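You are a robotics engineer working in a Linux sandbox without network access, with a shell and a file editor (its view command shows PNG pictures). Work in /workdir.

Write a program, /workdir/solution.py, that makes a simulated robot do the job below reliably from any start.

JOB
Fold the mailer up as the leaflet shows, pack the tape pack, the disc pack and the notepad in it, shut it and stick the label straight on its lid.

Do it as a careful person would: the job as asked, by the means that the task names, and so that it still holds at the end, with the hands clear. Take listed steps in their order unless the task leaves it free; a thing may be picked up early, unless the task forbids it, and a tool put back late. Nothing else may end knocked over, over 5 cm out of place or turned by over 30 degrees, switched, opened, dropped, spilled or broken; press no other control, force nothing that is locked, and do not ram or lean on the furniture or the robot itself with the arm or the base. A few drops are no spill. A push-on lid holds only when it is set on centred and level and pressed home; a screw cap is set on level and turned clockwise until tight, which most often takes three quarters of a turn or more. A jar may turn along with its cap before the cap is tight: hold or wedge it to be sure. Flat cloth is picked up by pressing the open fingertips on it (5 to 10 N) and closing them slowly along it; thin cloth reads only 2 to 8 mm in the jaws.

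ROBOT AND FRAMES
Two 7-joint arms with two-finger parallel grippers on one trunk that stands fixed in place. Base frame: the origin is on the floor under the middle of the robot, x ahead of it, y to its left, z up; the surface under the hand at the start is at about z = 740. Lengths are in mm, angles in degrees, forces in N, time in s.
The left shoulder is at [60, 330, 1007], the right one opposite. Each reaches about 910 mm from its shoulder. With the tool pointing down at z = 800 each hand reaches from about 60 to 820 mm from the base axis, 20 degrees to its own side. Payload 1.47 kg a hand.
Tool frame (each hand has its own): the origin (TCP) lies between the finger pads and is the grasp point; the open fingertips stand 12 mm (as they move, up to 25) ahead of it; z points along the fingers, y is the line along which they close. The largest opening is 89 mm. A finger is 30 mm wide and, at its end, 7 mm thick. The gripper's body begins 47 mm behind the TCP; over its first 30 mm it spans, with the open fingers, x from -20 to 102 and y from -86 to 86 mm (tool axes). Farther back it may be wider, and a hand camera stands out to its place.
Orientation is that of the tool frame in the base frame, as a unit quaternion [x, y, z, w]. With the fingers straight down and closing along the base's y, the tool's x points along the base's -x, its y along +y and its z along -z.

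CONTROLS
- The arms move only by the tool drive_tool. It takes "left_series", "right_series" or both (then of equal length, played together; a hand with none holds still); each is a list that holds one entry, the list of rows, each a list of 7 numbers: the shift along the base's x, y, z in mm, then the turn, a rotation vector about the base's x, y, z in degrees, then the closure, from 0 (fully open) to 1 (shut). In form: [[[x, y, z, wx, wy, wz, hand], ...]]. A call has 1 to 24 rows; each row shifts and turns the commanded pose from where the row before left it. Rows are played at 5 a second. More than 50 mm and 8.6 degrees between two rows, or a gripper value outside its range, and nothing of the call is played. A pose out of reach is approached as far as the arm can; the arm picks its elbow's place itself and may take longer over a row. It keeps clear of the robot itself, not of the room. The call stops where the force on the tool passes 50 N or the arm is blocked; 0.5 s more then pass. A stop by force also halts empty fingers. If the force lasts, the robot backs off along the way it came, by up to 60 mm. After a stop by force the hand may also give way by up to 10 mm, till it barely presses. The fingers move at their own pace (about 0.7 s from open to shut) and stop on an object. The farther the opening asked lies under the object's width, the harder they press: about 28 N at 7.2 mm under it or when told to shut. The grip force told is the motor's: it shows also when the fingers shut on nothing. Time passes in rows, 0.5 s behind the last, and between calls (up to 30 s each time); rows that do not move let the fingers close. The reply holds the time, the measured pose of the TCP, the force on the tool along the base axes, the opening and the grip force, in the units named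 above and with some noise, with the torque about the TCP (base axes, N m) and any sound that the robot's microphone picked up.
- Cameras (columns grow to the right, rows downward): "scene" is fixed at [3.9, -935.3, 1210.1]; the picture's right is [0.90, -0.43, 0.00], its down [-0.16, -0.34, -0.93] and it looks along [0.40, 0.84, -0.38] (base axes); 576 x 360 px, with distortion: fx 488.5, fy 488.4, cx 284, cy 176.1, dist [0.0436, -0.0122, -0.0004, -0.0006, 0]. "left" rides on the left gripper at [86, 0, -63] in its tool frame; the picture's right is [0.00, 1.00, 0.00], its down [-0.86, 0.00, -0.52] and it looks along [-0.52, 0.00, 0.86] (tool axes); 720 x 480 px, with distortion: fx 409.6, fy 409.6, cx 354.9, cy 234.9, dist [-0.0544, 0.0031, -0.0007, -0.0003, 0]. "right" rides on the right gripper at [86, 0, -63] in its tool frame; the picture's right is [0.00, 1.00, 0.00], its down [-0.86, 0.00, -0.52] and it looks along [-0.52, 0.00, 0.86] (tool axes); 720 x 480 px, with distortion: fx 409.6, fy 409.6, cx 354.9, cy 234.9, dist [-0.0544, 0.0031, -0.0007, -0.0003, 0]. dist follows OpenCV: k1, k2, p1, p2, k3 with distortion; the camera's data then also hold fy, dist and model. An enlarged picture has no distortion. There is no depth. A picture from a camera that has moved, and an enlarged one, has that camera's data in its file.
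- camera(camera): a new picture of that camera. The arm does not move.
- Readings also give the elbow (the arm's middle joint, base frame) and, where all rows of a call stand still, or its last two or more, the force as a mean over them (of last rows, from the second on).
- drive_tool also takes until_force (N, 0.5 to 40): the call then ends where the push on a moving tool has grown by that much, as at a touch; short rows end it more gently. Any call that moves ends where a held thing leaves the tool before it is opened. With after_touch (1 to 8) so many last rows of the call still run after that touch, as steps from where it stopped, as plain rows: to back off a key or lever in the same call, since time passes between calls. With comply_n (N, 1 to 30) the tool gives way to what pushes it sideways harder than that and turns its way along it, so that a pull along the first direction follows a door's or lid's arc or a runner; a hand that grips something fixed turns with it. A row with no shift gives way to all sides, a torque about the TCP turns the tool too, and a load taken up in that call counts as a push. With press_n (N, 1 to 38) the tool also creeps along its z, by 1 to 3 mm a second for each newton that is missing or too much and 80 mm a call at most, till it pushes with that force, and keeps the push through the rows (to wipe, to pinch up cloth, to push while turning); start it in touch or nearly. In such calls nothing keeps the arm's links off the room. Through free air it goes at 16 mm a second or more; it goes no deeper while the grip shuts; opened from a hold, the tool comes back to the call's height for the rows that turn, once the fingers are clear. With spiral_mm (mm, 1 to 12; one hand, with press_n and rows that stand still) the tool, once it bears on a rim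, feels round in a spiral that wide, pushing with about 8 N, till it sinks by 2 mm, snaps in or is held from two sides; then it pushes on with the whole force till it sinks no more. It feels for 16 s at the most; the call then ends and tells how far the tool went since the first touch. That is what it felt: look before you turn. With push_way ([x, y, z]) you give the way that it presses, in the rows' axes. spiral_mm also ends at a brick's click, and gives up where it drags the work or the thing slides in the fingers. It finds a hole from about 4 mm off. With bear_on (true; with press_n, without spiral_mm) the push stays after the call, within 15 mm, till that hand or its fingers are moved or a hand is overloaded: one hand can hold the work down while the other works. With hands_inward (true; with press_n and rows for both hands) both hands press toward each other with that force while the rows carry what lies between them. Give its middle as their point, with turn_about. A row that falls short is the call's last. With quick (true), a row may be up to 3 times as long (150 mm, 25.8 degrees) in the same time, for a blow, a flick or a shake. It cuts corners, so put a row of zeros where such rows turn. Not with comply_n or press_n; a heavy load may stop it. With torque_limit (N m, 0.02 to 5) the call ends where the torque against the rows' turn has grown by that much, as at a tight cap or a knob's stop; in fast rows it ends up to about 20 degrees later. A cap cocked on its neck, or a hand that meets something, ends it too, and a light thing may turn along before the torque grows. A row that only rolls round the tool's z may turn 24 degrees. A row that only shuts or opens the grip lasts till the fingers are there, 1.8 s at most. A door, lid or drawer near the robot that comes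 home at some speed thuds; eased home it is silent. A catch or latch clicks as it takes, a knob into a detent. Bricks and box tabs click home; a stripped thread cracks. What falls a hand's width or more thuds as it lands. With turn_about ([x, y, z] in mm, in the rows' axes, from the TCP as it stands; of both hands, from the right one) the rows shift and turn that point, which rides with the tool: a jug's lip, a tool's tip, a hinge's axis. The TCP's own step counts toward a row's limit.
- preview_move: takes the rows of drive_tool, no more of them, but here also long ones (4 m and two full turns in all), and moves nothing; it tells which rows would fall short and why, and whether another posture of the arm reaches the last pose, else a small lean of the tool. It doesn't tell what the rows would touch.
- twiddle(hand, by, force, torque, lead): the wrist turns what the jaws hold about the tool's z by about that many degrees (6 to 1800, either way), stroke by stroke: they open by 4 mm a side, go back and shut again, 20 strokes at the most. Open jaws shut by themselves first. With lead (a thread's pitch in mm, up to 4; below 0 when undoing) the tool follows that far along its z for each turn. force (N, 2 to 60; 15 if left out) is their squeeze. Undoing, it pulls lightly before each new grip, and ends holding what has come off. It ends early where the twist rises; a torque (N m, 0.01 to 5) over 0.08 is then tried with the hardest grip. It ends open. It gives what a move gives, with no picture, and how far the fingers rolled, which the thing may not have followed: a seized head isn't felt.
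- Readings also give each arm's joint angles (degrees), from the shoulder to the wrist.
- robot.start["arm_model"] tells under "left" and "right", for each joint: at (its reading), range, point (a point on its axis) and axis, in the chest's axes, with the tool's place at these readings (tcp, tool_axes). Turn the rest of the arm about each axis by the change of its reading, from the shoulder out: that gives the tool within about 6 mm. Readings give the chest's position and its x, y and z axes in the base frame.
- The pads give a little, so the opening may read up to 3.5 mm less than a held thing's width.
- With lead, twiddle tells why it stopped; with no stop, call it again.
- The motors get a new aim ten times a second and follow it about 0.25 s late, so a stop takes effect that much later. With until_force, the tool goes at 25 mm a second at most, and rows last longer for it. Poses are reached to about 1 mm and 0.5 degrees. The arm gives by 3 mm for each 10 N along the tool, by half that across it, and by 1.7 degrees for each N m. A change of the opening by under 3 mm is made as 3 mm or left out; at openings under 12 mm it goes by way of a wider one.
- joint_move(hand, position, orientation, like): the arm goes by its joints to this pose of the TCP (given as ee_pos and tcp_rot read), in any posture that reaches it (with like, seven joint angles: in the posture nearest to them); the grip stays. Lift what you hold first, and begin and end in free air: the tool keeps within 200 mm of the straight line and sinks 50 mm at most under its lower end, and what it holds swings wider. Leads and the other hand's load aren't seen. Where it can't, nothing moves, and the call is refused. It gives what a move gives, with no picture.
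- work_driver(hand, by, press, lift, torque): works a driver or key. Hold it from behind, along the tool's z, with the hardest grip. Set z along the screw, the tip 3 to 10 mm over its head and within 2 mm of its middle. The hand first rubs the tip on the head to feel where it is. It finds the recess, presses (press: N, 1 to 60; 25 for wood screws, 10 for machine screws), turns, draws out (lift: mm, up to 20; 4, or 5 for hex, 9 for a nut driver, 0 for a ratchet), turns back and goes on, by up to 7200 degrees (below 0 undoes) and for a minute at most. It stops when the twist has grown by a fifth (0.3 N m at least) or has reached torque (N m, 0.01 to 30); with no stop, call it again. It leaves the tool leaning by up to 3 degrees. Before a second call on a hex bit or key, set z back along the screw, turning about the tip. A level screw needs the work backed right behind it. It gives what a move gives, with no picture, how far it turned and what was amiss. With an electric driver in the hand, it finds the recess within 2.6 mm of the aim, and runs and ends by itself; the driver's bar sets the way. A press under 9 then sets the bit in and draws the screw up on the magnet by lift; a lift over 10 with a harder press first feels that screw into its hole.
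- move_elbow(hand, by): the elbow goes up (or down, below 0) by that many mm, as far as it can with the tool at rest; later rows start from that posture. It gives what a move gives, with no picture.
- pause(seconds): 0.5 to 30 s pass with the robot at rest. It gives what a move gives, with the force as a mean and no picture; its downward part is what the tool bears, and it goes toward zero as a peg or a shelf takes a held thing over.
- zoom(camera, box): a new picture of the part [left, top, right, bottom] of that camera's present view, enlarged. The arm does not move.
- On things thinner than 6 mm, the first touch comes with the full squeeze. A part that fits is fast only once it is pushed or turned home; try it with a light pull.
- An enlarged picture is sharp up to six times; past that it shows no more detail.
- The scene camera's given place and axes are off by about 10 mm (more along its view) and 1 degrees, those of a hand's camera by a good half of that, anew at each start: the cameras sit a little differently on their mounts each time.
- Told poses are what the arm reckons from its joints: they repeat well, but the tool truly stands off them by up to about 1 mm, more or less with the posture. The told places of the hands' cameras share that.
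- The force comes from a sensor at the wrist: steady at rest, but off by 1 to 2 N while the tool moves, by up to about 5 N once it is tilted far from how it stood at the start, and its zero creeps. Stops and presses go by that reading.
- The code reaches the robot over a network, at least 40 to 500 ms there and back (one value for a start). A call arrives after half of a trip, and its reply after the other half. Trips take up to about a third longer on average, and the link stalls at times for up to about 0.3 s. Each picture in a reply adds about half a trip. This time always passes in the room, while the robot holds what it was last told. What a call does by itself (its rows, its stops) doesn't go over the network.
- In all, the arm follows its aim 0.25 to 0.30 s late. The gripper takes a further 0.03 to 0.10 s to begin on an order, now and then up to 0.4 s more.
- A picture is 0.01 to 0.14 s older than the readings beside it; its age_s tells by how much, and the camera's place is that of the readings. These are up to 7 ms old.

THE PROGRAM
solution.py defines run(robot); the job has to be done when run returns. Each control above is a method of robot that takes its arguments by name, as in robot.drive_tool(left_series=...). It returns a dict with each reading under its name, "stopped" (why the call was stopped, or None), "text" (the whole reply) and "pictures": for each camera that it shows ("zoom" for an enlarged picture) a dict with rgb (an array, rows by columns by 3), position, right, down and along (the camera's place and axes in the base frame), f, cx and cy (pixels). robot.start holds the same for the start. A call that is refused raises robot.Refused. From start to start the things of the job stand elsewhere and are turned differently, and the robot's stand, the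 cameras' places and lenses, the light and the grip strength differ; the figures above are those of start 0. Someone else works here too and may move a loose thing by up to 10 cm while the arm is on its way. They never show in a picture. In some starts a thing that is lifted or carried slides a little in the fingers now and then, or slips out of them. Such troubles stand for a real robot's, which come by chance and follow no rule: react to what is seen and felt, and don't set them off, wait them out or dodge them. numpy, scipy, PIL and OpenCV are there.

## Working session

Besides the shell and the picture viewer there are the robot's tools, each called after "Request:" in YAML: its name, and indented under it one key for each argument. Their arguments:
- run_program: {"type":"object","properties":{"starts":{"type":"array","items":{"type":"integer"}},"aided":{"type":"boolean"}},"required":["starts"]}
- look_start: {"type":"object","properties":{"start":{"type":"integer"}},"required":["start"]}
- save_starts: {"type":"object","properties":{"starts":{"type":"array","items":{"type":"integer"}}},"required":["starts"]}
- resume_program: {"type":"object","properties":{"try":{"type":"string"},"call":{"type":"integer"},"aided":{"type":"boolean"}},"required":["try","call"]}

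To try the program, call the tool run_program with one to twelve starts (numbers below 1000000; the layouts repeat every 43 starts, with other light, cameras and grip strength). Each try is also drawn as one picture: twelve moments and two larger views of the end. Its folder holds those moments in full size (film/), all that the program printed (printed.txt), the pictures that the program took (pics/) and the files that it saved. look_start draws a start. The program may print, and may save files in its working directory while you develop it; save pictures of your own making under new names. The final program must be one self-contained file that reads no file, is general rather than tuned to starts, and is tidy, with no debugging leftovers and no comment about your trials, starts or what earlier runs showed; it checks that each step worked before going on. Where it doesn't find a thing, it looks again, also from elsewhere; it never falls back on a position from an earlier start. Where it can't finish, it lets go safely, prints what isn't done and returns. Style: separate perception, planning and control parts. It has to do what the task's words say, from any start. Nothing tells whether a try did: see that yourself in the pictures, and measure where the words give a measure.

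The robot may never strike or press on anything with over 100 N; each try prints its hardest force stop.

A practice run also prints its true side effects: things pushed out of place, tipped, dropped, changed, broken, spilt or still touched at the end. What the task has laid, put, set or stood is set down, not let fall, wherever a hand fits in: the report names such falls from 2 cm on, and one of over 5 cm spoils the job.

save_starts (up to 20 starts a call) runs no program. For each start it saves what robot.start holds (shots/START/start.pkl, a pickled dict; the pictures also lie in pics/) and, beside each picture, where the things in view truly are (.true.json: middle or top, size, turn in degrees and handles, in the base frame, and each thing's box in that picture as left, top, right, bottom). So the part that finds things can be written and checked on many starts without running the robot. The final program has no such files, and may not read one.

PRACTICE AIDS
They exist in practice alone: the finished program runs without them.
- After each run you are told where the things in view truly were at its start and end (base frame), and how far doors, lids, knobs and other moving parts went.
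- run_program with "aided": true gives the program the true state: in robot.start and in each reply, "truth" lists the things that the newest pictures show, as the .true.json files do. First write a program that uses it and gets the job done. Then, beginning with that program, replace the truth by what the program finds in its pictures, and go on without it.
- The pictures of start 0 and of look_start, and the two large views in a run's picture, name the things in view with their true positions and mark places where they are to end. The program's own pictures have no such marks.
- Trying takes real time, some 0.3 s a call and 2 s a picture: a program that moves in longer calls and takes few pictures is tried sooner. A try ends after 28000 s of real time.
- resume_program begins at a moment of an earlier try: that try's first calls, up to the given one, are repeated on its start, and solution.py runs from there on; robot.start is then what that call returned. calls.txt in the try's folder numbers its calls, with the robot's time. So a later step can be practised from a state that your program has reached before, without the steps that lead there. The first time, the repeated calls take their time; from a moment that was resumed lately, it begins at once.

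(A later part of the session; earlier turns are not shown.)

```bash
cd /workdir; cat src/f_pack.py src/g_shut.py src/h_label.py src/z_run.py
```

```text
# ---------------------------------------------------------------- control: packing

class Packer(Work):
    """Stacks the goods in the middle of the mailer, clear of where its wings and flap go in."""

    TIP_HEIGHT, SQUEEZE = 5.5, 4.0
    FLOORS = (MAT, 0)

    @staticmethod
    def lean(thing):
        return 0 if thing is TAPE_PACK else 10

    def seat(self, thing, floor):
        """The pose in which the left hand sets a thing down on this height, and where it comes down from."""
        z = floor + self.TIP_HEIGHT
        if thing is TAPE_PACK:
            seat = self.box.pose(LEFT, (-16, 0, z), 90)
            return seat, seat.shifted(self.box.way(-16, 0, 55))
        seat = self.box.pose(LEFT, (4, 0, z), 0, (-self.lean(thing), 0))
        return seat, seat.shifted(self.box.way(-8, 0, 90 - z))

    def astride(self, thing, place):
        """The pose of the open left hand that grips a thing across its width when it shuts."""
        _, width, height = thing.size
        heading, lean = 315 + wrap(place.heading - 315, 180), self.lean(thing)
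        grip = Pose(place.point(0, 0, self.TIP_HEIGHT - height), heading, (lean * cos(heading), lean * sin(heading)), width)
        return Pose.of_tool(grip.tcp, grip.rotation, width + 24, heading)

    def pick(self, thing):
        """Returns whether the thing is in the left hand. It may be moved at any time, so the hand keeps looking."""
        arms, eyes, width = self.arms, self.eyes, thing.size[1]
        place = eyes.places.get(thing.name) or eyes.search(LEFT, thing, self.FLOORS)
        view = eyes.view(LEFT, self.astride(thing, place).backed(170))
        place = eyes.spot(view, thing, place.origin, 130, self.FLOORS) or eyes.search(LEFT, thing, self.FLOORS)
        arms.move(LEFT, raised(LEFT, self.astride(thing, place), TABLE + 130), self.astride(thing, place).shifted(0, 0, 35))
        place = eyes.confirm(eyes.view(LEFT), thing, self.FLOORS)
        if not place:
            return False
        wide = self.astride(thing, place)
        arms.move(LEFT, wide.shifted(0, 0, 20), speed=70)
        if arms.touch(LEFT, wide.tip - arms.aim[LEFT].tip, 4, 25):
            return False
        if abs(arms.jaws(LEFT, width - self.SQUEEZE) - width) > 3.5 or not arms.holds(LEFT):
            return False
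        arms.shift(LEFT, 0, 0, 30, speed=70)
        return arms.holds(LEFT)

    def put(self, thing, floor):
        """Returns whether the thing was still in the hand when it was set down."""
        arms, width = self.arms, thing.size[1]
        seat, above = (pose.but(opening=width - self.SQUEEZE) for pose in self.seat(thing, floor))
        beside = above.but(tip=self.box.point(-60, 80, 130))
        for leg, speed in (([raised(LEFT, arms.aim[LEFT], beside.tip[2]), beside, above.shifted(0, 0, 20)], 150),
                           ([above, seat.shifted(0, 0, 8)], 80)):
            if arms.drive({LEFT: leg}, speed) or not arms.holds(LEFT):
                return False
        arms.touch(LEFT, (0, 0, -14), 2.5)
        arms.jaws(LEFT, width + 10)
        arms.move(LEFT, arms.aim[LEFT].shifted(0, 0, 16), above.but(opening=width + 10), speed=90)
        arms.move(LEFT, beside.but(opening=width + 10))
        return True

    def lies_inside(self, thing, floor):
        view = self.eyes.view(LEFT, overlook(LEFT, self.box.point(-20, 140, 330), 270, 0, self.box.heading))
        return self.eyes.spot(view, thing, self.box.origin, 70, (floor,))

    def pack_thing(self, thing, floor):
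        arms = self.arms
        for _ in range(5):
            picked = self.pick(thing)
            if not (picked and self.put(thing, floor)):
                arms.set_down(LEFT)
                arms.shift(LEFT, 0, 0, 60)
            if picked:
                self.eyes.places[thing.name] = Frame(arms.aim[LEFT].tip, 0)
                if self.lies_inside(thing, floor):
                    return
                self.eyes.search(LEFT, thing, self.FLOORS)
        raise Failure(f"the {thing.name} could not be packed")

    def pack(self):
        floor = CARD
        for thing in GOODS:
            self.pack_thing(thing, floor)
            floor += thing.size[2]

# ---------------------------------------------------------------- control: shutting the lid

class Closer(Work):
    """Creases the lid's flap and wings and tucks them into the tray."""

    HINGE_Z = WALL + CARD / 2

    def wall_grip(self, hand, opening=0.0):
        """The pose of a hand on the front end of a side wall, leaning away from the lid."""
        return self.box.pose(hand, (-28, SIDE[hand] * 100, 48), 0, (-22, 0), opening)

    def take_wall(self, hand):
        ready = self.wall_grip(hand, 40)
        self.arms.travel(hand, ready.backed(110))
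        self.arms.move(hand, ready.backed(50))
        self.arms.move(hand, ready, self.wall_grip(hand), self.wall_grip(hand), speed=80)
        self.must_hold(hand, "side wall")

    def leave_wall(self, hand):
        self.arms.move(hand, self.wall_grip(hand, 34), speed=40)
        self.arms.move(hand, self.arms.aim[hand].backed(110))

    def flap_grip(self, angle, opening=0.0):
        """The pose of the left hand on the flap when that is folded by this angle."""
        upright = self.box.pose(LEFT, (HALF_DEPTH, 64, 228), 270, (0, 66), opening)
        return upright.turned(self.box.point(HALF_DEPTH, 0, self.HINGE_Z + LID), spin(self.box.way(0, -1, 0), angle))

    def crease_flap(self, top=105, rest=50):
        arms, ready = self.arms, self.flap_grip(0, 60)
        arms.move(LEFT, ready.backed(60).shifted(self.box.way(-120, 60, 0)), ready.backed(60))
        arms.move(LEFT, ready, self.flap_grip(0), self.flap_grip(0), speed=80)
        self.must_hold(LEFT, "lid's flap")
        arms.move(LEFT, *map(self.flap_grip, steps(0, top, 6)), speed=80)
        arms.move(LEFT, *map(self.flap_grip, steps(top, rest, 6)), speed=80)
        arms.move(LEFT, self.flap_grip(rest, 50), speed=40)
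        arms.move(LEFT, arms.aim[LEFT].backed(110))
        self.folded({"flap": rest})

    def wing_push(self, hand, angle):
        """The shut fingers on the outside of a wing that is folded by this angle."""
        side, radius = SIDE[hand], 40
        x = HALF_DEPTH - radius * sin(angle) + np.interp(angle, (0, 90, 150), (14, 0, -6))
        y = 92 + radius * cos(angle) + 10 * sin(angle)
        return self.box.pose(hand, (x, side * y, 116), 270, (np.interp(angle, (30, 140), (0, -28)), side * 52))

    def crease_wing(self, hand, top=163):
        arms = self.arms
        start = self.wing_push(hand, 0).shifted(self.box.way(16, 0, 0))
        arms.move(hand, start.backed(70), start)
        arms.move(hand, *[self.wing_push(hand, angle) for angle in steps(0, top, 8)], speed=70)
        arms.wait(8)
        arms.move(hand, *[self.wing_push(hand, angle) for angle in steps(top, 70, 10)], speed=70)
        arms.move(hand, arms.aim[hand].backed(70))
        self.folded({f"{hand} wing": 93})

    def on_lid(self, lid):
        """The point on the lid's outside that the rear finger bears on."""
        radius = LID - 62
        return vec(HALF_DEPTH - radius * sin(lid) + 2 * cos(lid), 0, self.HINGE_Z + radius * cos(lid) + 2 * sin(lid))

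    def on_flap(self, lid, flap):
        """The point on the flap's outside that the front finger bears on."""
        edge = vec(HALF_DEPTH - LID * sin(lid), 0, self.HINGE_Z + LID * cos(lid))
        return edge + 46 * vec(-sin(lid + flap), 0, cos(lid + flap)) + 2 * vec(cos(lid + flap), 0, sin(lid + flap))

    def cage(self, lid, flap=122):
        """The right hand astride lid and flap, which keeps the flap folded well under."""
        front, rear = self.on_flap(lid, flap), self.on_lid(lid)
        span = rear - front
        lean = np.degrees(np.arctan2(-span[2], span[0]))
        return self.box.pose(RIGHT, (front + rear) / 2, 270, (lean, 0), np.linalg.norm(span))

    def tuck_path(self):
        """The right hand's way in three legs: fold the flap under, bring it into the tray, lay the lid down."""
        box, last = self.box, self.cage(62)
        lean = box.local(box.origin + vec(*last.lean, 0))[0]
        fold = [box.pad_pose(RIGHT, self.on_flap(max(flap - 70, 0) / 8, flap), (1, 0, 0), 270, (22, 0), 62)
                for flap in steps(30, 112, 8)]
        lower = [self.cage(lid) for lid in steps(12, 62, 4)]
        lay = [box.pad_pose(RIGHT, self.on_lid(lid), (-1, 0, 0), 270, (np.interp(lid, (62, 76), (lean, 0)), 0),
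                            np.interp(lid, (62, 76), (last.opening, 68))) for lid in steps(62, 90, 3)]
        return fold, lower, lay

    def crease_flap_and_wings(self):
        arms = self.arms
        self.eyes.check_mailer(LEFT, ("lid",))
        arms.travel(LEFT, self.box.pose(LEFT, (-60, 240, 240), 270))
        self.take_wall(RIGHT)
        if not self.folds.get("flap"):
            self.crease_flap()
        self.crease_wing(LEFT)
        self.leave_wall(RIGHT)
        arms.travel(RIGHT, self.box.pose(RIGHT, (-60, -240, 240), 270))
        self.take_wall(LEFT)
        self.crease_wing(RIGHT)
        self.leave_wall(LEFT)
        arms.park(LEFT)
        self.eyes.check_mailer(RIGHT, ("lid", "flap"))

    def tuck_in(self):
        self.crease_flap_and_wings()
        arms = self.arms
        fold, lower, lay = self.tuck_path()
        arms.travel(RIGHT, fold[0].shifted(0, 0, 40))
        arms.move(RIGHT, *fold, speed=60)
        arms.move(RIGHT, *lower, *lay, speed=50)
        arms.move(RIGHT, arms.aim[RIGHT].shifted(0, 0, 50).but(opening=80), speed=60)
        self.folded({"lid": 78, "flap": 100})
        self.eyes.check_mailer(RIGHT, ("lid",))
        if self.folds["lid"] < 62:
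            raise Failure("the lid's flap did not go into the mailer")

    def shut(self):
        arms = self.arms
        self.insist(self.tuck_in, ("lid", "flap"))
        for force in (10, 14, 18):
            arms.move(RIGHT, self.box.pose(RIGHT, (-40, 0, 130), 180, opening=70))
            arms.move(RIGHT, self.box.pose(RIGHT, (-40, 0, 80), 180, opening=70), speed=30)
            arms.press(RIGHT, [arms.aim[RIGHT]] * 10, (0, 0, -1), force)
            arms.shift(RIGHT, 0, 0, 40, speed=40)
            self.folded({"lid": 86, "flap": 90})
            self.eyes.check_mailer(RIGHT, ("lid",))
            if self.folds["lid"] > 87:
                self.folded({"lid": 91})
                return
        raise Failure("the lid does not stay shut")


# ---------------------------------------------------------------- control: the label

class Labeller(Work):
    """Peels the label off its feeder by a corner and lays it on the lid.

    A label's frame here has x toward the top of its print.
    """

    SLANT = 65
    LID_TOP, HIGH = 75, TABLE + 430
    HANGS, HANGS_TURNED = (7.0, 3.0, 40), 3.0

    def grip(self, label, opening=0.0):
        """The right hand, lying level, on the label's overhanging right corner."""
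        return label.pose(RIGHT, (-49, -37, 1.5), 270 - self.SLANT, vec(cos(self.SLANT), sin(self.SLANT)) * -87, opening)

    def find(self):
        """The label's frame on its feeder, as seen from close above."""
        eyes = self.eyes
        place = eyes.places[LABEL.name]
        for _ in range(3):
            view = eyes.view(RIGHT, overlook(RIGHT, place.point(42, 90, 220), 270 - self.SLANT, 0, place.heading + 90))
            if seen := eyes.spot(view, LABEL, place.origin, 40, (FEEDER,)):
                return Frame(seen.origin, seen.heading + 90)
            place = eyes.search(RIGHT, LABEL, (FEEDER,))
        raise Failure("the label was not found")

    def approach(self):
        """Bring the level hand before the label, and again if that is moved meanwhile. Returns the label's frame."""
        arms, eyes, before = self.arms, self.eyes, None
        for _ in range(3):
            label = self.find()
            ready = self.grip(label, 18).backed(35)
            arms.move(RIGHT, raised(RIGHT, arms.aim[RIGHT].but(opening=18), self.HIGH))
            if not arms.swing(RIGHT, ready.shifted(0, 0, 170), arms.HAND_LEVEL):
                arms.move(RIGHT, ready.shifted(0, 0, 170))
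            arms.move(RIGHT, ready.shifted(0, 0, 60))
            unmoved = before and np.linalg.norm(before.origin - label.origin) < 5
            if unmoved or eyes.glimpse(eyes.view(RIGHT), LABEL, eyes.places[LABEL.name], 14, 1):
                arms.move(RIGHT, ready)
                return label
            before = label
            self.withdraw()
        raise Failure("the label does not stay in its place")

    def withdraw(self):
        """Take the level hand up and point it down again."""
        self.arms.move(RIGHT, raised(RIGHT, self.arms.aim[RIGHT], TABLE + 240))
        self.arms.swing(RIGHT, Frame((450, -420, self.HIGH), 0).pose(RIGHT, (0, 0, 0), 270 - self.SLANT))

    def peel(self):
        arms, label = self.arms, self.approach()
        grip = self.grip(label)
        arms.move(RIGHT, self.grip(label, 18), speed=40)
        arms.move(RIGHT, grip, grip, grip)
        path = []
        for z in steps(2, 40, 2):
            ahead = z * z / 60 if z < 20 else 6.7 + 0.6 * (z - 20)
            path.append(grip.shifted(label.way(0.9 * ahead, 0.4 * ahead, z)))
        arms.move(RIGHT, *path, speed=20)
        arms.shift(RIGHT, 0, 0, 60, speed=50)

    @property
    def goal(self):
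        return Frame(self.box.point(0, -20, self.LID_TOP), self.box.heading)

    def laying(self, goal, height):
        """The right hand at this height over the lid, such that the drooping label unrolls onto a goal."""
        grip, slack = self.grip(goal), min(height / 52, 1) ** 2
        dip = spin(goal.way(-0.7, 0.7, 0), np.interp(height, (13, 50), (15, 0)))
        return grip.turned(grip.tip, dip).shifted(goal.way(11 * slack, 8 * slack, height))

    def fetch(self):
        """Bring the label over the lid. Returns the goal to aim at, which allows for how it hangs in the fingers."""
        arms, eyes, goal = self.arms, self.eyes, self.goal
        hanging = Frame(goal.point(*self.HANGS), goal.heading - 90 + self.HANGS_TURNED)
        for _ in range(3):
            self.peel()
            arms.move(RIGHT, self.laying(goal, 100), speed=100)
            arms.move(RIGHT, self.laying(goal, 70), speed=50)
            view = eyes.view(LEFT, overlook(LEFT, goal.point(10, 30, 290), 90, 25, goal.heading))
            if seen := eyes.glimpse(view, LABEL, hanging, 30, 20):
                aim = Frame(hanging.origin, goal.heading - wrap(seen.heading - hanging.heading))
                return Frame(aim.point(-goal.local(seen.origin)), aim.heading)
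            arms.park(LEFT)
            self.withdraw()
        raise Failure("the label did not come off its feeder")

    def dabber(self, x, y, height):
        return self.goal.pose(LEFT, (x, y, height), 225, (6, 6))

    def lay(self):
        """Lay the label down, and hold it there while the right hand draws its finger out from under the glue."""
        arms, aim = self.arms, self.fetch()
        arms.move(RIGHT, *[self.laying(aim, height) for height in steps(70, 13, 4)], speed=25)
        arms.move(LEFT, self.dabber(28, 42, 92), self.dabber(8, 12, 12))
        arms.touch(LEFT, (0, 0, -20))
        arms.bear(LEFT, 16)
        arms.move(RIGHT, arms.aim[RIGHT].but(opening=14).shifted(0, 0, 7), speed=25)
        arms.shift(RIGHT, aim.way(-29, -29, 0), speed=20)
        arms.ease_off(LEFT)
        arms.move(RIGHT, arms.aim[RIGHT].backed(30).shifted(0, 0, 40), arms.aim[RIGHT].shifted(aim.way(0, -150, 100)))
        self.withdraw()

    def press_on(self):
        for x, y in ((0, -32), (-32, -32), (-32, 0), (-32, 32), (0, 32), (32, 32), (32, 0), (32, -32)):
            self.arms.move(LEFT, self.dabber(x, y, 22), self.dabber(x, y, 8), speed=120)
            self.arms.touch(LEFT, (0, 0, -16), 5, 25)
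            self.arms.move(LEFT, self.dabber(x, y, 22), speed=120)
        view = self.eyes.view(LEFT, overlook(LEFT, self.goal.point(0, 0, 260), 180, CAMERA_TILT, self.box.heading))
        self.arms.park(LEFT)
        label = self.eyes.spot(view, LABEL, self.goal.origin, 60, (self.LID_TOP,))
        if not label:
            raise Failure("the label is not to be seen on the lid")
        if abs(wrap(label.heading + 90 - self.box.heading)) > 5:
            raise Failure("the label sticks askew")


# ---------------------------------------------------------------- the job

TASKS = ("fold the walls up", "fold the ears in", "roll the side walls over", "pack the goods", "shut the lid",
         "stick the label on")


def take_stock(arms, eyes):
    """Look the table over. Returns the site as planning sees it."""
    for hand, side in SIDE.items():
        arms.swing(hand, overlook(hand, vec(490, side * 200, 1280), 180))
    views = eyes.survey()
    for thing in GOODS:
        any(eyes.spot(view, thing, (480, 300), 330, (MAT,)) for view in views[:5])
    label = eyes.spot(views[1], LABEL, (430, -430), 260, (FEEDER,)) or eyes.search(RIGHT, LABEL, (FEEDER,))
    return Site(taken_places(views, Site.FRAME, Site.HALF, Site.PITCH), label)


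def job(arms, eyes, site):
    """The steps of each of the tasks."""
    folder, packer, closer, labeller = (kind(arms, eyes, site) for kind in (Folder, Packer, Closer, Labeller))
    return [(folder.take_up_front_wall, folder.stand_up_walls), (folder.fold_right_ears, folder.fold_left_ears),
            (folder.fold_left_side, folder.fold_right_side), (packer.pack,), (closer.shut,),
            (labeller.lay, labeller.press_on)]


def run(robot):
    arms = Arms(robot)
    eyes = Eyes(arms)
    done = 0
    try:
        for task in job(arms, eyes, take_stock(arms, eyes)):
            for step in task:
                step()
            done += 1
        print("The mailer is folded, packed, shut and labelled.")
    except (Failure, robot.Refused) as trouble:
        for hand in SIDE:
            with suppress(Failure, robot.Refused):
                arms.let_go(hand)
        print(f"Stopped, since {trouble}. Not done: {', '.join(TASKS[done:])}.")
```

```bash
cd /workdir; cat dev/fake.py dev/hooks.py dev/kin.py dev/build.py dev/rep.py dev/lg.sh
```

```text
"""kinematic dry run of the job: fake.py [layouts] ; prints posture problems per step"""
import sys,glob,pickle; sys.path.insert(0,'/workdir/dev')
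for _f in sorted(glob.glob('/workdir/src/*.py')): exec(open(_f).read())
import kin,truth as TR
np.set_printoptions(precision=0,suppress=True,linewidth=200)
class Fake:
    class Refused(Exception): pass
    def __init__(s,start):
        s.q={h:np.array(start[h+'_joint angles']) for h in SIDE}; s.cmd={h:kin.fk(h,s.q[h])[:2] for h in SIDE}; s.w={h:OPEN for h in SIDE}
        s.start={**s.read(),'arm_model':start['arm_model']}; s.bad={}; s.trace=False; s.rows=0
    def read(s,text=''):
        r=dict(text=text,stopped=None)
        for h in SIDE:
            p,R,_,_=kin.fk(h,s.q[h]); r.update({h+'_ee_pos':p,h+'_tcp_rot':Rotation.from_matrix(R).as_quat(),h+'_wrist_force':np.zeros(3),h+'_grip_width':s.w[h]+3,h+'_joint angles':s.q[h]})
        return r
    def who(s):
        f=sys._getframe(2)
        while not(isinstance(f.f_locals.get('self'),Work) or f.f_code.co_name in('take_stock','run1')) or f.f_code.co_name in('hover','hold_down','<listcomp>'): f=f.f_back
        return f.f_code.co_name[:14]
    def note(s,h,who,e=0,a=0):
        q=s.q[h]; p,R,ax,pt=kin.fk(h,q); lo,hi=kin.AM[h]['range'].T; m=np.minimum(q-lo,hi-q); el=pt[3]
        P=np.array([p-R[:,2]*d for d in(0,80,160,247)]+[p+R@[100,0,-75]]); col=min(np.hypot(P[:,0]-60,abs(P[:,1])-330)+np.maximum(P[:,2]-1100,0))
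        for k,v in(('miss',e+2*a-1.5),('lim%d'%(m.argmin()+1),6-m.min()-6*(m.argmin()==3 and q[3]>90)),('j6',-q[5]-8),('elbow',min(SIDE[h]*el[1]-400,1190-el[2])-(0 if h==LEFT else 150)),('col',130-col),('j4',q[3]-(177 if R[2,2]<-.8 else 168)),('j3',abs(q[2])-85)):
            if v>0: s.bad[who,h[0].upper(),k]=max(v,s.bad.get((who,h[0].upper(),k),0))
    def drive_tool(s,**k):
        who=s.who(); text=''
        for h in SIDE:
            for r in k.get(h+'_series',[[]])[0]:
                s.rows+=1; p,R=s.cmd[h]; n=2 if np.linalg.norm(r[:3])>12 or np.linalg.norm(r[3:6])>3 else 1
                for _ in range(n):
                    p=p+np.array(r[:3])/n; R=cv2.Rodrigues(np.radians(r[3:6])/n)[0]@R; s.q[h],e,a,_=kin.solve(h,s.q[h],p,R,{})
                s.cmd[h]=p,R; s.w[h]=OPEN*(1-r[6]); s.note(h,who,e,a)
            if h+'_series' in k:
                s.cmd[h]=kin.fk(h,s.q[h])[:2]
                if s.trace: print(who,h[0],s.cmd[h][0],s.q[h],kin.fk(h,s.q[h])[3][3])
        return s.read()
    def joint_move(s,hand,position,orientation,like):
        R=Rotation.from_quat(orientation).as_matrix(); q,e,a,_=kin.solve(hand,np.clip(like,*kin.AM[hand]['range'].T),np.array(position),R,{'n':40})
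        if e+a>2: s.bad[s.who(),hand[0].upper(),'refused']=1; raise s.Refused
        A,B=s.cmd[hand][0],np.array(position); q0=s.q[hand]; who=s.who()+'*'
        for t in np.linspace(0,1,9)[1:-1]:
            s.q[hand]=q0+(q-q0)*t; P=kin.fk(hand,s.q[hand])[0]; s.note(hand,who)
            dev=np.linalg.norm(P-A-(B-A)*np.clip((P-A)@(B-A)/((B-A)@(B-A)+1),0,1)); sink=min(A[2],B[2])-P[2]
            for k,v,lim in(('sweep',dev,130),('sink',sink,25)):
                if v>lim: s.bad[who,hand[0].upper(),k]=max(v,s.bad.get((who,hand[0].upper(),k),0))
        s.q[hand]=q; s.cmd[hand]=np.array(position),R; s.note(hand,who)
        if s.trace: print(s.who()+'*',hand[0],s.cmd[hand][0],q,kin.fk(hand,q)[3][3])
        return s.read()
    def move_elbow(s,hand,by): return s.read()
    def pause(s,seconds): return s.read()
class Blind(Eyes):
    def view(s,hand,pose=None):
        if pose: s.arms.travel(hand,pose)
        return type('V',(),dict(hand=hand))()
    def fit_mailer(s,view,free=(),headings=()):
        f=dict(s.mailer.folds)
        if 'back' in free and f['back']<88: f['back']=73 if 'right back ear' in f else 81
        if f.get('lid')==86: f['lid']=91
        return Mailer(s.mailer.frame,f,1)
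    def spot(s,view,thing,near,radius,floors):
        s.places[thing.name]=Frame(s.true[thing.name].origin,s.true[thing.name].heading) if floors[0]!=75 or radius!=60 else Frame(near,s.mailer.frame.heading-90); return s.places[thing.name]
    def confirm(s,view,thing,*r): return s.places[thing.name]
    def glimpse(s,view,thing,frame,*r): return frame
def run1(n,trace=False,edit=None):
    global find_blank,fit_outline,taken_places
    T=TR.truth(n); m=T['mailer']; M=Mailer(Frame((*m['centre'][:2],740),m['yaw']+90),{},1)
    find_blank=lambda v:M; fit_outline=lambda *a,**k:(M,{h:0 for h in SIDE})
    b=T.get('goods board') or dict(centre=[m['centre'][0]+30,m['centre'][1]+360,744],yaw=90,size=[170,320,8])
    def taken_places(views,frame,half,pitch):
        im=np.zeros((2*half+1,)*2,np.uint8); lx=m['centre'][0]+400
        for P in(TR.corners(b),np.array([(lx,m['centre'][1]+200),(lx,m['centre'][1]-200),(lx+150,m['centre'][1]-200),(lx+150,m['centre'][1]+200)])): cv2.fillConvexPoly(im,((P-frame.origin[:2])/pitch+half).astype(np.int32),1)
        return im>0
    r=Fake(pickle.load(open(f'/workdir/shots/{n}/start.pkl','rb'))); a=Arms(r); a.clicks=99; e=Blind(a); r.trace=trace
    e.true={t.name:Frame(top_of(t,T[t.name]['centre'] if t.name in T else np.array(b['centre'])+(100*k-100,0,0),8),T[t.name]['yaw'] if t.name in T else 90) for k,t in enumerate(GOODS)}
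    e.true['label']=Frame(T['label']['centre'],T['label']['yaw']); places=[]
    if edit: edit(e)
    try:
        for step in sum(job(a,e,take_stock(a,e)),()):
            step(); p='%.0f,%.0f,%.0f'%(*e.mailer.frame.origin[:2],e.mailer.frame.heading)
            if p not in places: places.append(p)
    except Failure as f: places.append(str(f))
    return n,' '.join(places),r.bad,r.rows
import os; exec(os.environ.get('SET',''))
if __name__=='__main__':
    from multiprocessing import Pool
    ns=[int(x) for x in sys.argv[1:] if x!='t'] or range(43)
    res=[run1(ns[0],True)] if 't' in sys.argv else Pool(2).map(run1,ns,1); S={}
    for n,p,bad,rows in res:
        if len(res)<8: print(n,p,rows)
        for k,v in bad.items(): S.setdefault(k,[]).append((v,n))
    for k,v in sorted(S.items()): print(*k,len(v),' '.join('%d:%.0f'%(n,x) for x,n in sorted(v)[::-1][:7]))
    pickle.dump(res,open('/workdir/v/fake.pkl','wb'))
import sys,traceback; sys.path.insert(0,'/workdir/dev')
from drv import *
KINDS={k.__name__:k for k in (Pose,Frame,Mailer,Site)}
def plain(o):
    if type(o).__name__ in KINDS: return ('#',type(o).__name__,plain(vars(o)))
    return {k:plain(v) for k,v in o.items()} if isinstance(o,dict) else o
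def unplain(o):
    if isinstance(o,tuple) and len(o)==3 and isinstance(o[0],str) and o[0]=='#':
        r=object.__new__(KINDS[o[1]]); r.__dict__.update(unplain(o[2])); return r
    return {k:unplain(v) for k,v in o.items()} if isinstance(o,dict) else o
I=lambda v:','.join('%.0f'%(c+1e-3) for c in v).replace('-0','0')
TN={'front':'front wall','back':'back wall','lid':'lid','flap':'tuck flap','left wing':'left lid wing','right wing':'right lid wing'}
class X:
    """dev context: logs to log.txt, keeps looks, checkpoints after each step"""
    def __init__(s,robot,resume=None,truth=False):
        s.d=Dev(robot); s.log=open('log.txt','w',buffering=1); s.d.log=s.log; s.arms=a=Arms(s.d); s.eyes=e=Eyes(a); s.site=None; s.last={}; s.ms=''; s.next=0; s.use_truth=truth
        s.cam={k:v for k,v in robot.start['pictures']['scene'].items() if k!='rgb'} if 'scene' in robot.start.get('pictures',{}) else None
        if resume:
            st=pickle.load(open(glob.glob(f'/workdir/runs/{resume[0]}*/ck_{resume[1]}.pkl')[0],'rb')); T=st.pop('T'); st=unplain(st)
            s.d.n=st['n']; s.d.T={**T,**s.d.T}; a.aim=st['aim']; a.bearing=st['bearing']; e.mounts,e.mailer,e.places=st['mounts'],st['mailer'],st['places']; s.site=st['site']; s.next=st['next']; s.cam=st['cam']
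        call,view,fit,spot=a.call,e.view,e.fit_mailer,e.spot
        def who():
            fr=sys._getframe(2)
            while fr.f_locals.get('self') in(a,e) or fr.f_code.co_name in('hold_down','hover','traced','kept','fitted','spotted','<listcomp>','<genexpr>'): fr=fr.f_back
            return fr.f_code.co_name[:12]
        def traced(control,**k):
            r=call(control,**k)
            if control in('drive_tool','joint_move','pause','move_elbow'): s.st(who()+{'joint_move':'*','move_elbow':'^'}.get(control,''),[h for h in SIDE if h+'_series' in k or k.get('hand')==h])
            return r
        def kept(hand,pose=None):
            if pose: a.travel(hand,pose)
            p=a.call('camera',camera=hand)['pictures'][hand]
            pickle.dump(dict(pic=p,hand=hand,tag=who(),T=s.d.T,seen=s.d.seen,mounts=e.mounts,mailer=plain(e.mailer),reading={k:v for k,v in a.reading.items() if k not in('pictures','truth')}),open('look_%03d_%s.pkl'%(s.d.n,who()),'wb'))
            return View(p,hand,e.mounts[hand],a.width(hand))
        def fitted(v,free=(),*r,**k):
            m=fit(v,free,*r,**k); T=s.d.T; t=s.true_frame()
            if t:
                s.say(s.d.n,'SEE',who(),'ag %.2f'%m.agreement,'err',m.frame.local(t.origin)[:2],'%.1f'%wrap(t.heading-m.frame.heading),'moved',I(e.mailer.frame.local(m.frame.origin)[:2]),*['%s %.0f/%.0f'%(n,m.folds[n],T.get('mailer '+TN[n],{}).get('now',-99)) for n in free if n in TN])
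                if s.use_truth: m=Mailer(t,{**e.mailer.folds,**{n:T['mailer '+TN[n]]['now'] for n in free if 'mailer '+TN[n] in T}},1)
            else: s.say(s.d.n,'SEE',who(),'ag %.2f'%m.agreement,'moved',I(e.mailer.frame.local(m.frame.origin)[:2]),*['%s %.0f'%(n,m.folds[n]) for n in free])
            return m
        def spotted(v,thing,*r):
            p=spot(v,thing,*r); t=s.d.T.get(thing.name)
            s.say(s.d.n,'SPOT',who(),thing.name,p and ((p.origin[:2]-t['centre'][:2],'%.1f'%wrap(p.heading-t['yaw'])) if t else (I(e.mailer.frame.local(p.origin)),'%.1f'%wrap(p.heading-e.mailer.frame.heading))))
            return p
        def confirmed(v,thing,*r):
            p=conf(v,thing,*r); s.say(s.d.n,'CONF',thing.name,p and ('%.2f'%confirm_thing(v,thing,p)[0],e.places[thing.name].local(p.origin))); return p
        conf=e.confirm; gl=e.glimpse
        def glimpsed(v,thing,f,*r):
            p=gl(v,thing,f,*r); s.say(s.d.n,'GLIMPSE',p and (f.local(p.origin)[:2],'%.1f'%wrap(p.heading-f.heading))); return p
        e.glimpse=glimpsed
        lg=a.let_go
        def letgo(h): s.say(s.d.n,'RETRY',h,sys.exc_info()[1]); lg(h)
        a.let_go=letgo
        a.call,e.view,e.fit_mailer,e.spot,e.confirm=traced,kept,fitted,spotted,confirmed
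    def say(s,*t): print(*t,file=s.log)
    @property
    def M(s): return s.eyes.mailer.frame if s.eyes.mailer else Frame((0,0,740),0)
    def ck(s,tag):
        e=s.eyes; pickle.dump(dict(T=s.d.T,**plain(dict(n=s.d.n,aim=s.arms.aim,bearing=s.arms.bearing,mounts=e.mounts,mailer=e.mailer,places=e.places,site=s.site,next=s.next,cam=s.cam))),open(f'ck_{tag}.pkl','wb')); s.say('CK',tag,s.d.n,'t',s.arms.reading['time'],'box',I(s.M.origin[:2]),'%.0f'%s.M.heading)
    def true_frame(s):
        m=s.d.T.get('mailer'); return m and Frame((m['centre'][0],m['centre'][1],740),m['yaw']+90)
    def st(s,tag='',hands=(LEFT,RIGHT)):
        a=s.arms; M=s.M; m=s.d.T.get('mailer'); new=[]
        hs=' '.join(f"{h[0].upper()}({I(M.local(a.measured(h).tip))})F({I(about_z(-M.heading).apply(a.force(h)))})w{a.width(h):.1f}g{a.reading[h+'_grasp_force']:.0f} E({I(a.reading[h+'_elbow'])})J({I(a.reading[h+'_joint angles'])})" for h in hands)
        ms=f"M({I(M.local(m['centre']))}) {m['yaw']+90-M.heading:.0f} t{m['tilt']}" if m else ''
        an=dict(re.split('[=?]',t) for t in angles(s.d).split())
        for k in {**s.last,**an}:
            v=float(an.get(k,0))
            if abs(v-s.last.get(k,0))>=2: new.append('%s=%.0f'%(k,v)); s.last[k]=v
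        if ms==s.ms: ms=''
        else: s.ms=ms
        s.say(f"{s.d.n} {tag} {hs} {' '.join(new)} {ms}")
    def snap(s,tag='',size=260,at=(0,0,60)):
        c=s.cam; v=s.M.point(at)-c['position']; z=v@c['along']; u=c['cx']+c['f']*(v@c['right'])/z; w=c['cy']+c['f']*(v@c['down'])/z; r=min(size*c['f']/z,287)
        u=np.clip(u,r,576-r); w=np.clip(w,r*.625,360-r*.625)
        s.save(s.arms.call('zoom',camera='scene',box=[int(u-r),int(w-r*.625),int(u+r),int(w+r*.625)])['pictures']['zoom']['rgb'],tag)
    def hand(s,h,tag=''): s.save(s.arms.call('camera',camera=h)['pictures'][h]['rgb'],tag)
    def save(s,im,tag):
        im=cv2.resize(np.ascontiguousarray(im[...,::-1]),(576,360),interpolation=cv2.INTER_AREA); cv2.putText(im,f'{s.d.n} {tag}',(4,18),0,.6,(0,255,255),2)
        s.d.k+=1; cv2.imwrite('dbg_%02d.png'%s.d.k,im)
    def go(s,last=99):
        try:
            if not s.site: s.site=take_stock(s.arms,s.eyes); s.say('mounts',s.eyes.mounts,'ag',s.eyes.mailer.agreement); s.ck('0')
            for k,step in list(enumerate(sum(job(s.arms,s.eyes,s.site),())))[s.next:last]:
                s.say('==',step.__name__); step(); s.next=k+1; s.ck(str(k+1))
            print('DONE',s.next); return True
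        except Exception as err:
            tb=traceback.extract_tb(err.__traceback__); print('FAILED',s.d.n,type(err).__name__,err,[f.name for f in tb][1:]); s.say('FAILED',err,traceback.format_exc() if not isinstance(err,Failure) else ''); s.snap('fail',200)
"""replica of the robot's IK"""
import pickle,numpy as np,cv2
from scipy.spatial.transform import Rotation
AM=pickle.load(open('/workdir/shots/5/start.pkl','rb'))['arm_model']
AM={h:{k:np.array(v,float) for k,v in m.items()} for h,m in AM.items() if h in('left','right')}
for m in AM.values(): m['axis']/=np.linalg.norm(m['axis'],axis=1,keepdims=True)
def fk(h,q):
    m=AM[h]; R=np.eye(3); p=np.array([0,0,1007.]); ax=np.empty((7,3)); pt=np.empty((7,3)); d=np.radians(q-m['at'])
    for i in range(7):
        a=m['axis'][i]; c=m['point'][i]; ax[i]=R@a; pt[i]=R@c+p
        r=cv2.Rodrigues(a*d[i])[0]; p=p+R@(c-r@c); R=R@r
    return R@m['tcp']+p,R@m['tool_axes'].T,ax,pt
def solve(h,q,tp,tR,P):
    lo,hi=AM[h]['range'].T
    for it in range(P.get('n',12)):
        p,R,ax,pt=fk(h,q); e=np.r_[(tp-p)/1000,cv2.Rodrigues(tR@R.T)[0].ravel()*P.get('rw',.3)]
        if it and np.abs(e).max()<2e-4: break
        J=np.vstack([np.cross(ax,p-pt).T/1000,ax.T*P.get('rw',.3)])
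        w=np.array(P.get('w',[1]*7),float)
        d=w*(J.T@np.linalg.solve((J*w)@J.T+P.get('damp',1e-4)*np.eye(6),e))
        if it==0 and 'null' in P:
            n=np.linalg.svd(J)[2][-1]; d=d+n*P['null'](h,q,n,ax,pt)
        d*=min(1,.3/max(np.abs(d).max(),1e-9)); q=np.clip(q+np.degrees(d),lo,hi)
    p,R,ax,pt=fk(h,q)
    return q,np.linalg.norm(tp-p),np.degrees(np.linalg.norm(cv2.Rodrigues(tR@R.T)[0])),pt[3]
def play(h,q,rows,P,sub=2):
    p,R,_,_=fk(h,q)
    for r in rows:
        for _ in range(sub):
            p=p+np.array(r[:3])/sub; R=cv2.Rodrigues(np.radians(r[3:6])/sub)[0]@R; q=solve(h,q,p,R,P)[0]
    return q
def records(run):
    out=[]
    with open(f'/workdir/runs/{run}/rec.pkl','rb') as f:
        try:
            while True: out.append(pickle.load(f))
        except EOFError: return out
def cases(run):
    R=records(run); C=[]
    for a,b in zip(R,R[1:]):
        if b[1]=='drive_tool' and not b[3]['stopped'] and set(b[2])<={'left_series','right_series'} and 'out of reach' not in b[3]['text']:
            for h in('left','right'):
                if h+'_series' in b[2]: C.append((b[0],h,np.array(a[3][h+'_joint angles']),b[2][h+'_series'][0],np.array(b[3][h+'_joint angles'])))
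    return C
import sys,glob
# usage: build.py final | build.py dev/exp.py
src=''.join(open(f).read() for f in sorted(glob.glob('/workdir/src/*.py')))
if sys.argv[1]!='final': src+='\n\n'+open('/workdir/dev/hooks.py').read()+'\n'+open(sys.argv[1]).read()
compile(src,'solution.py','exec')
open('/workdir/solution.py','w').write(src)
import sys,glob,re,numpy as np
# summary of runs: rep.py 057
for d in sorted(glob.glob(f'/workdir/runs/{sys.argv[1]}_*')):
    L=open(d+'/log.txt').read().split('\n'); ag=[];err=[];fr=[];out=[]
    for l in L:
        if ' SEE ' in l:
            ag.append(float(re.search(r'ag (\S+)',l)[1])); m=re.search(r'err \[(.*?)\] (\S+)',l)
            if m: err.append(np.hypot(*map(float,m[1].split())))
            mv=re.search(r'moved (\S+),(\S+)',l)
            if ag[-1]<.62 or (m and err[-1]>3.5) or np.hypot(float(mv[1]),float(mv[2]))>8: out.append(l)
            fr+=re.findall(r'(?:front|back|wing|lid) (\d\d+(?:/\d+)?)',l)
        elif '>>' in l and 'as far as the arm can: row 1' != l[-28:] and 'click' not in l and 'until' not in l and 'touch' not in l or 'FAIL' in l or 'RETRY' in l or 'None' in l: out.append(l)
    E=[(int(m[2]),int(m[3]),l.split()[0]+l.split()[1]) for l in L for m in [re.search(r' L\(.*?E\((-?\d+),(-?\d+),(\d+)\)',l)] if m]
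    if E: out.append('L elbow max y %s'%(max(E),)+' '+' '.join(l.split('GLIMPSE')[1].replace('array','') for l in L if 'GLIMPSE' in l))
    for H in 'LR':
        J=[(list(map(int,m[1].split(','))),l.split()[0]+l.split()[1][:8]) for l in L for m in [re.search(' '+H+r'\(.*?J\((.*?)\)',l)] if m]
        if J: out[-1]+=' %s:'%H+' '.join('%s%d@%s'%(n,f(J,key=lambda j:g(j[0][i]))[0][i],f(J,key=lambda j:g(j[0][i]))[1]) for n,i,f,g,lim in (('j3=',2,max,abs,70),('j5=',4,max,abs,160),('j6=',5,min,int,0),('j7=',6,max,abs,160)) if (abs(f(J,key=lambda j:g(j[0][i]))[0][i])>lim if f is max else f(J,key=lambda j:j[0][i])[0][i]<lim))
    print(d[-12:].split('_')[-1],'ag>=%.2f err<=%.1f'%(min(ag,default=0),max(err,default=0)),' '.join(fr),'|',[l for l in L if 'SPOT press_on' in l][-1:] and [l for l in L if 'SPOT press_on' in l][-1][-32:],'|',[l for l in L if l.startswith('CK')][-1:])
    for l in out[:12]: print('    ',l.strip()[:260])
#!/bin/bash
# lg.sh run first last [hand]  : compact log
awk -v a=$2 -v b=$3 '{n=$1; if($1==">>")n=$2; if(n+0>=a && n+0<=b)print}' /workdir/runs/$1/log.txt | if [ -n "$4" ]; then grep -E " $4\(|>>" | sed -E "s/ [LR]\([^)]*\)F\([^)]*\)w[0-9.]+g[0-9]+ E\([^)]*\)J\([^)]*\)/\n&/g" | grep -E "^ $4\(|>>|^[0-9]" | tr -d '\n' | sed -E 's/([0-9]+ [a-z_<]+[*^]?) /\n\1 /g' ; else cat; fi | cut -c1-${W:-200}
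```

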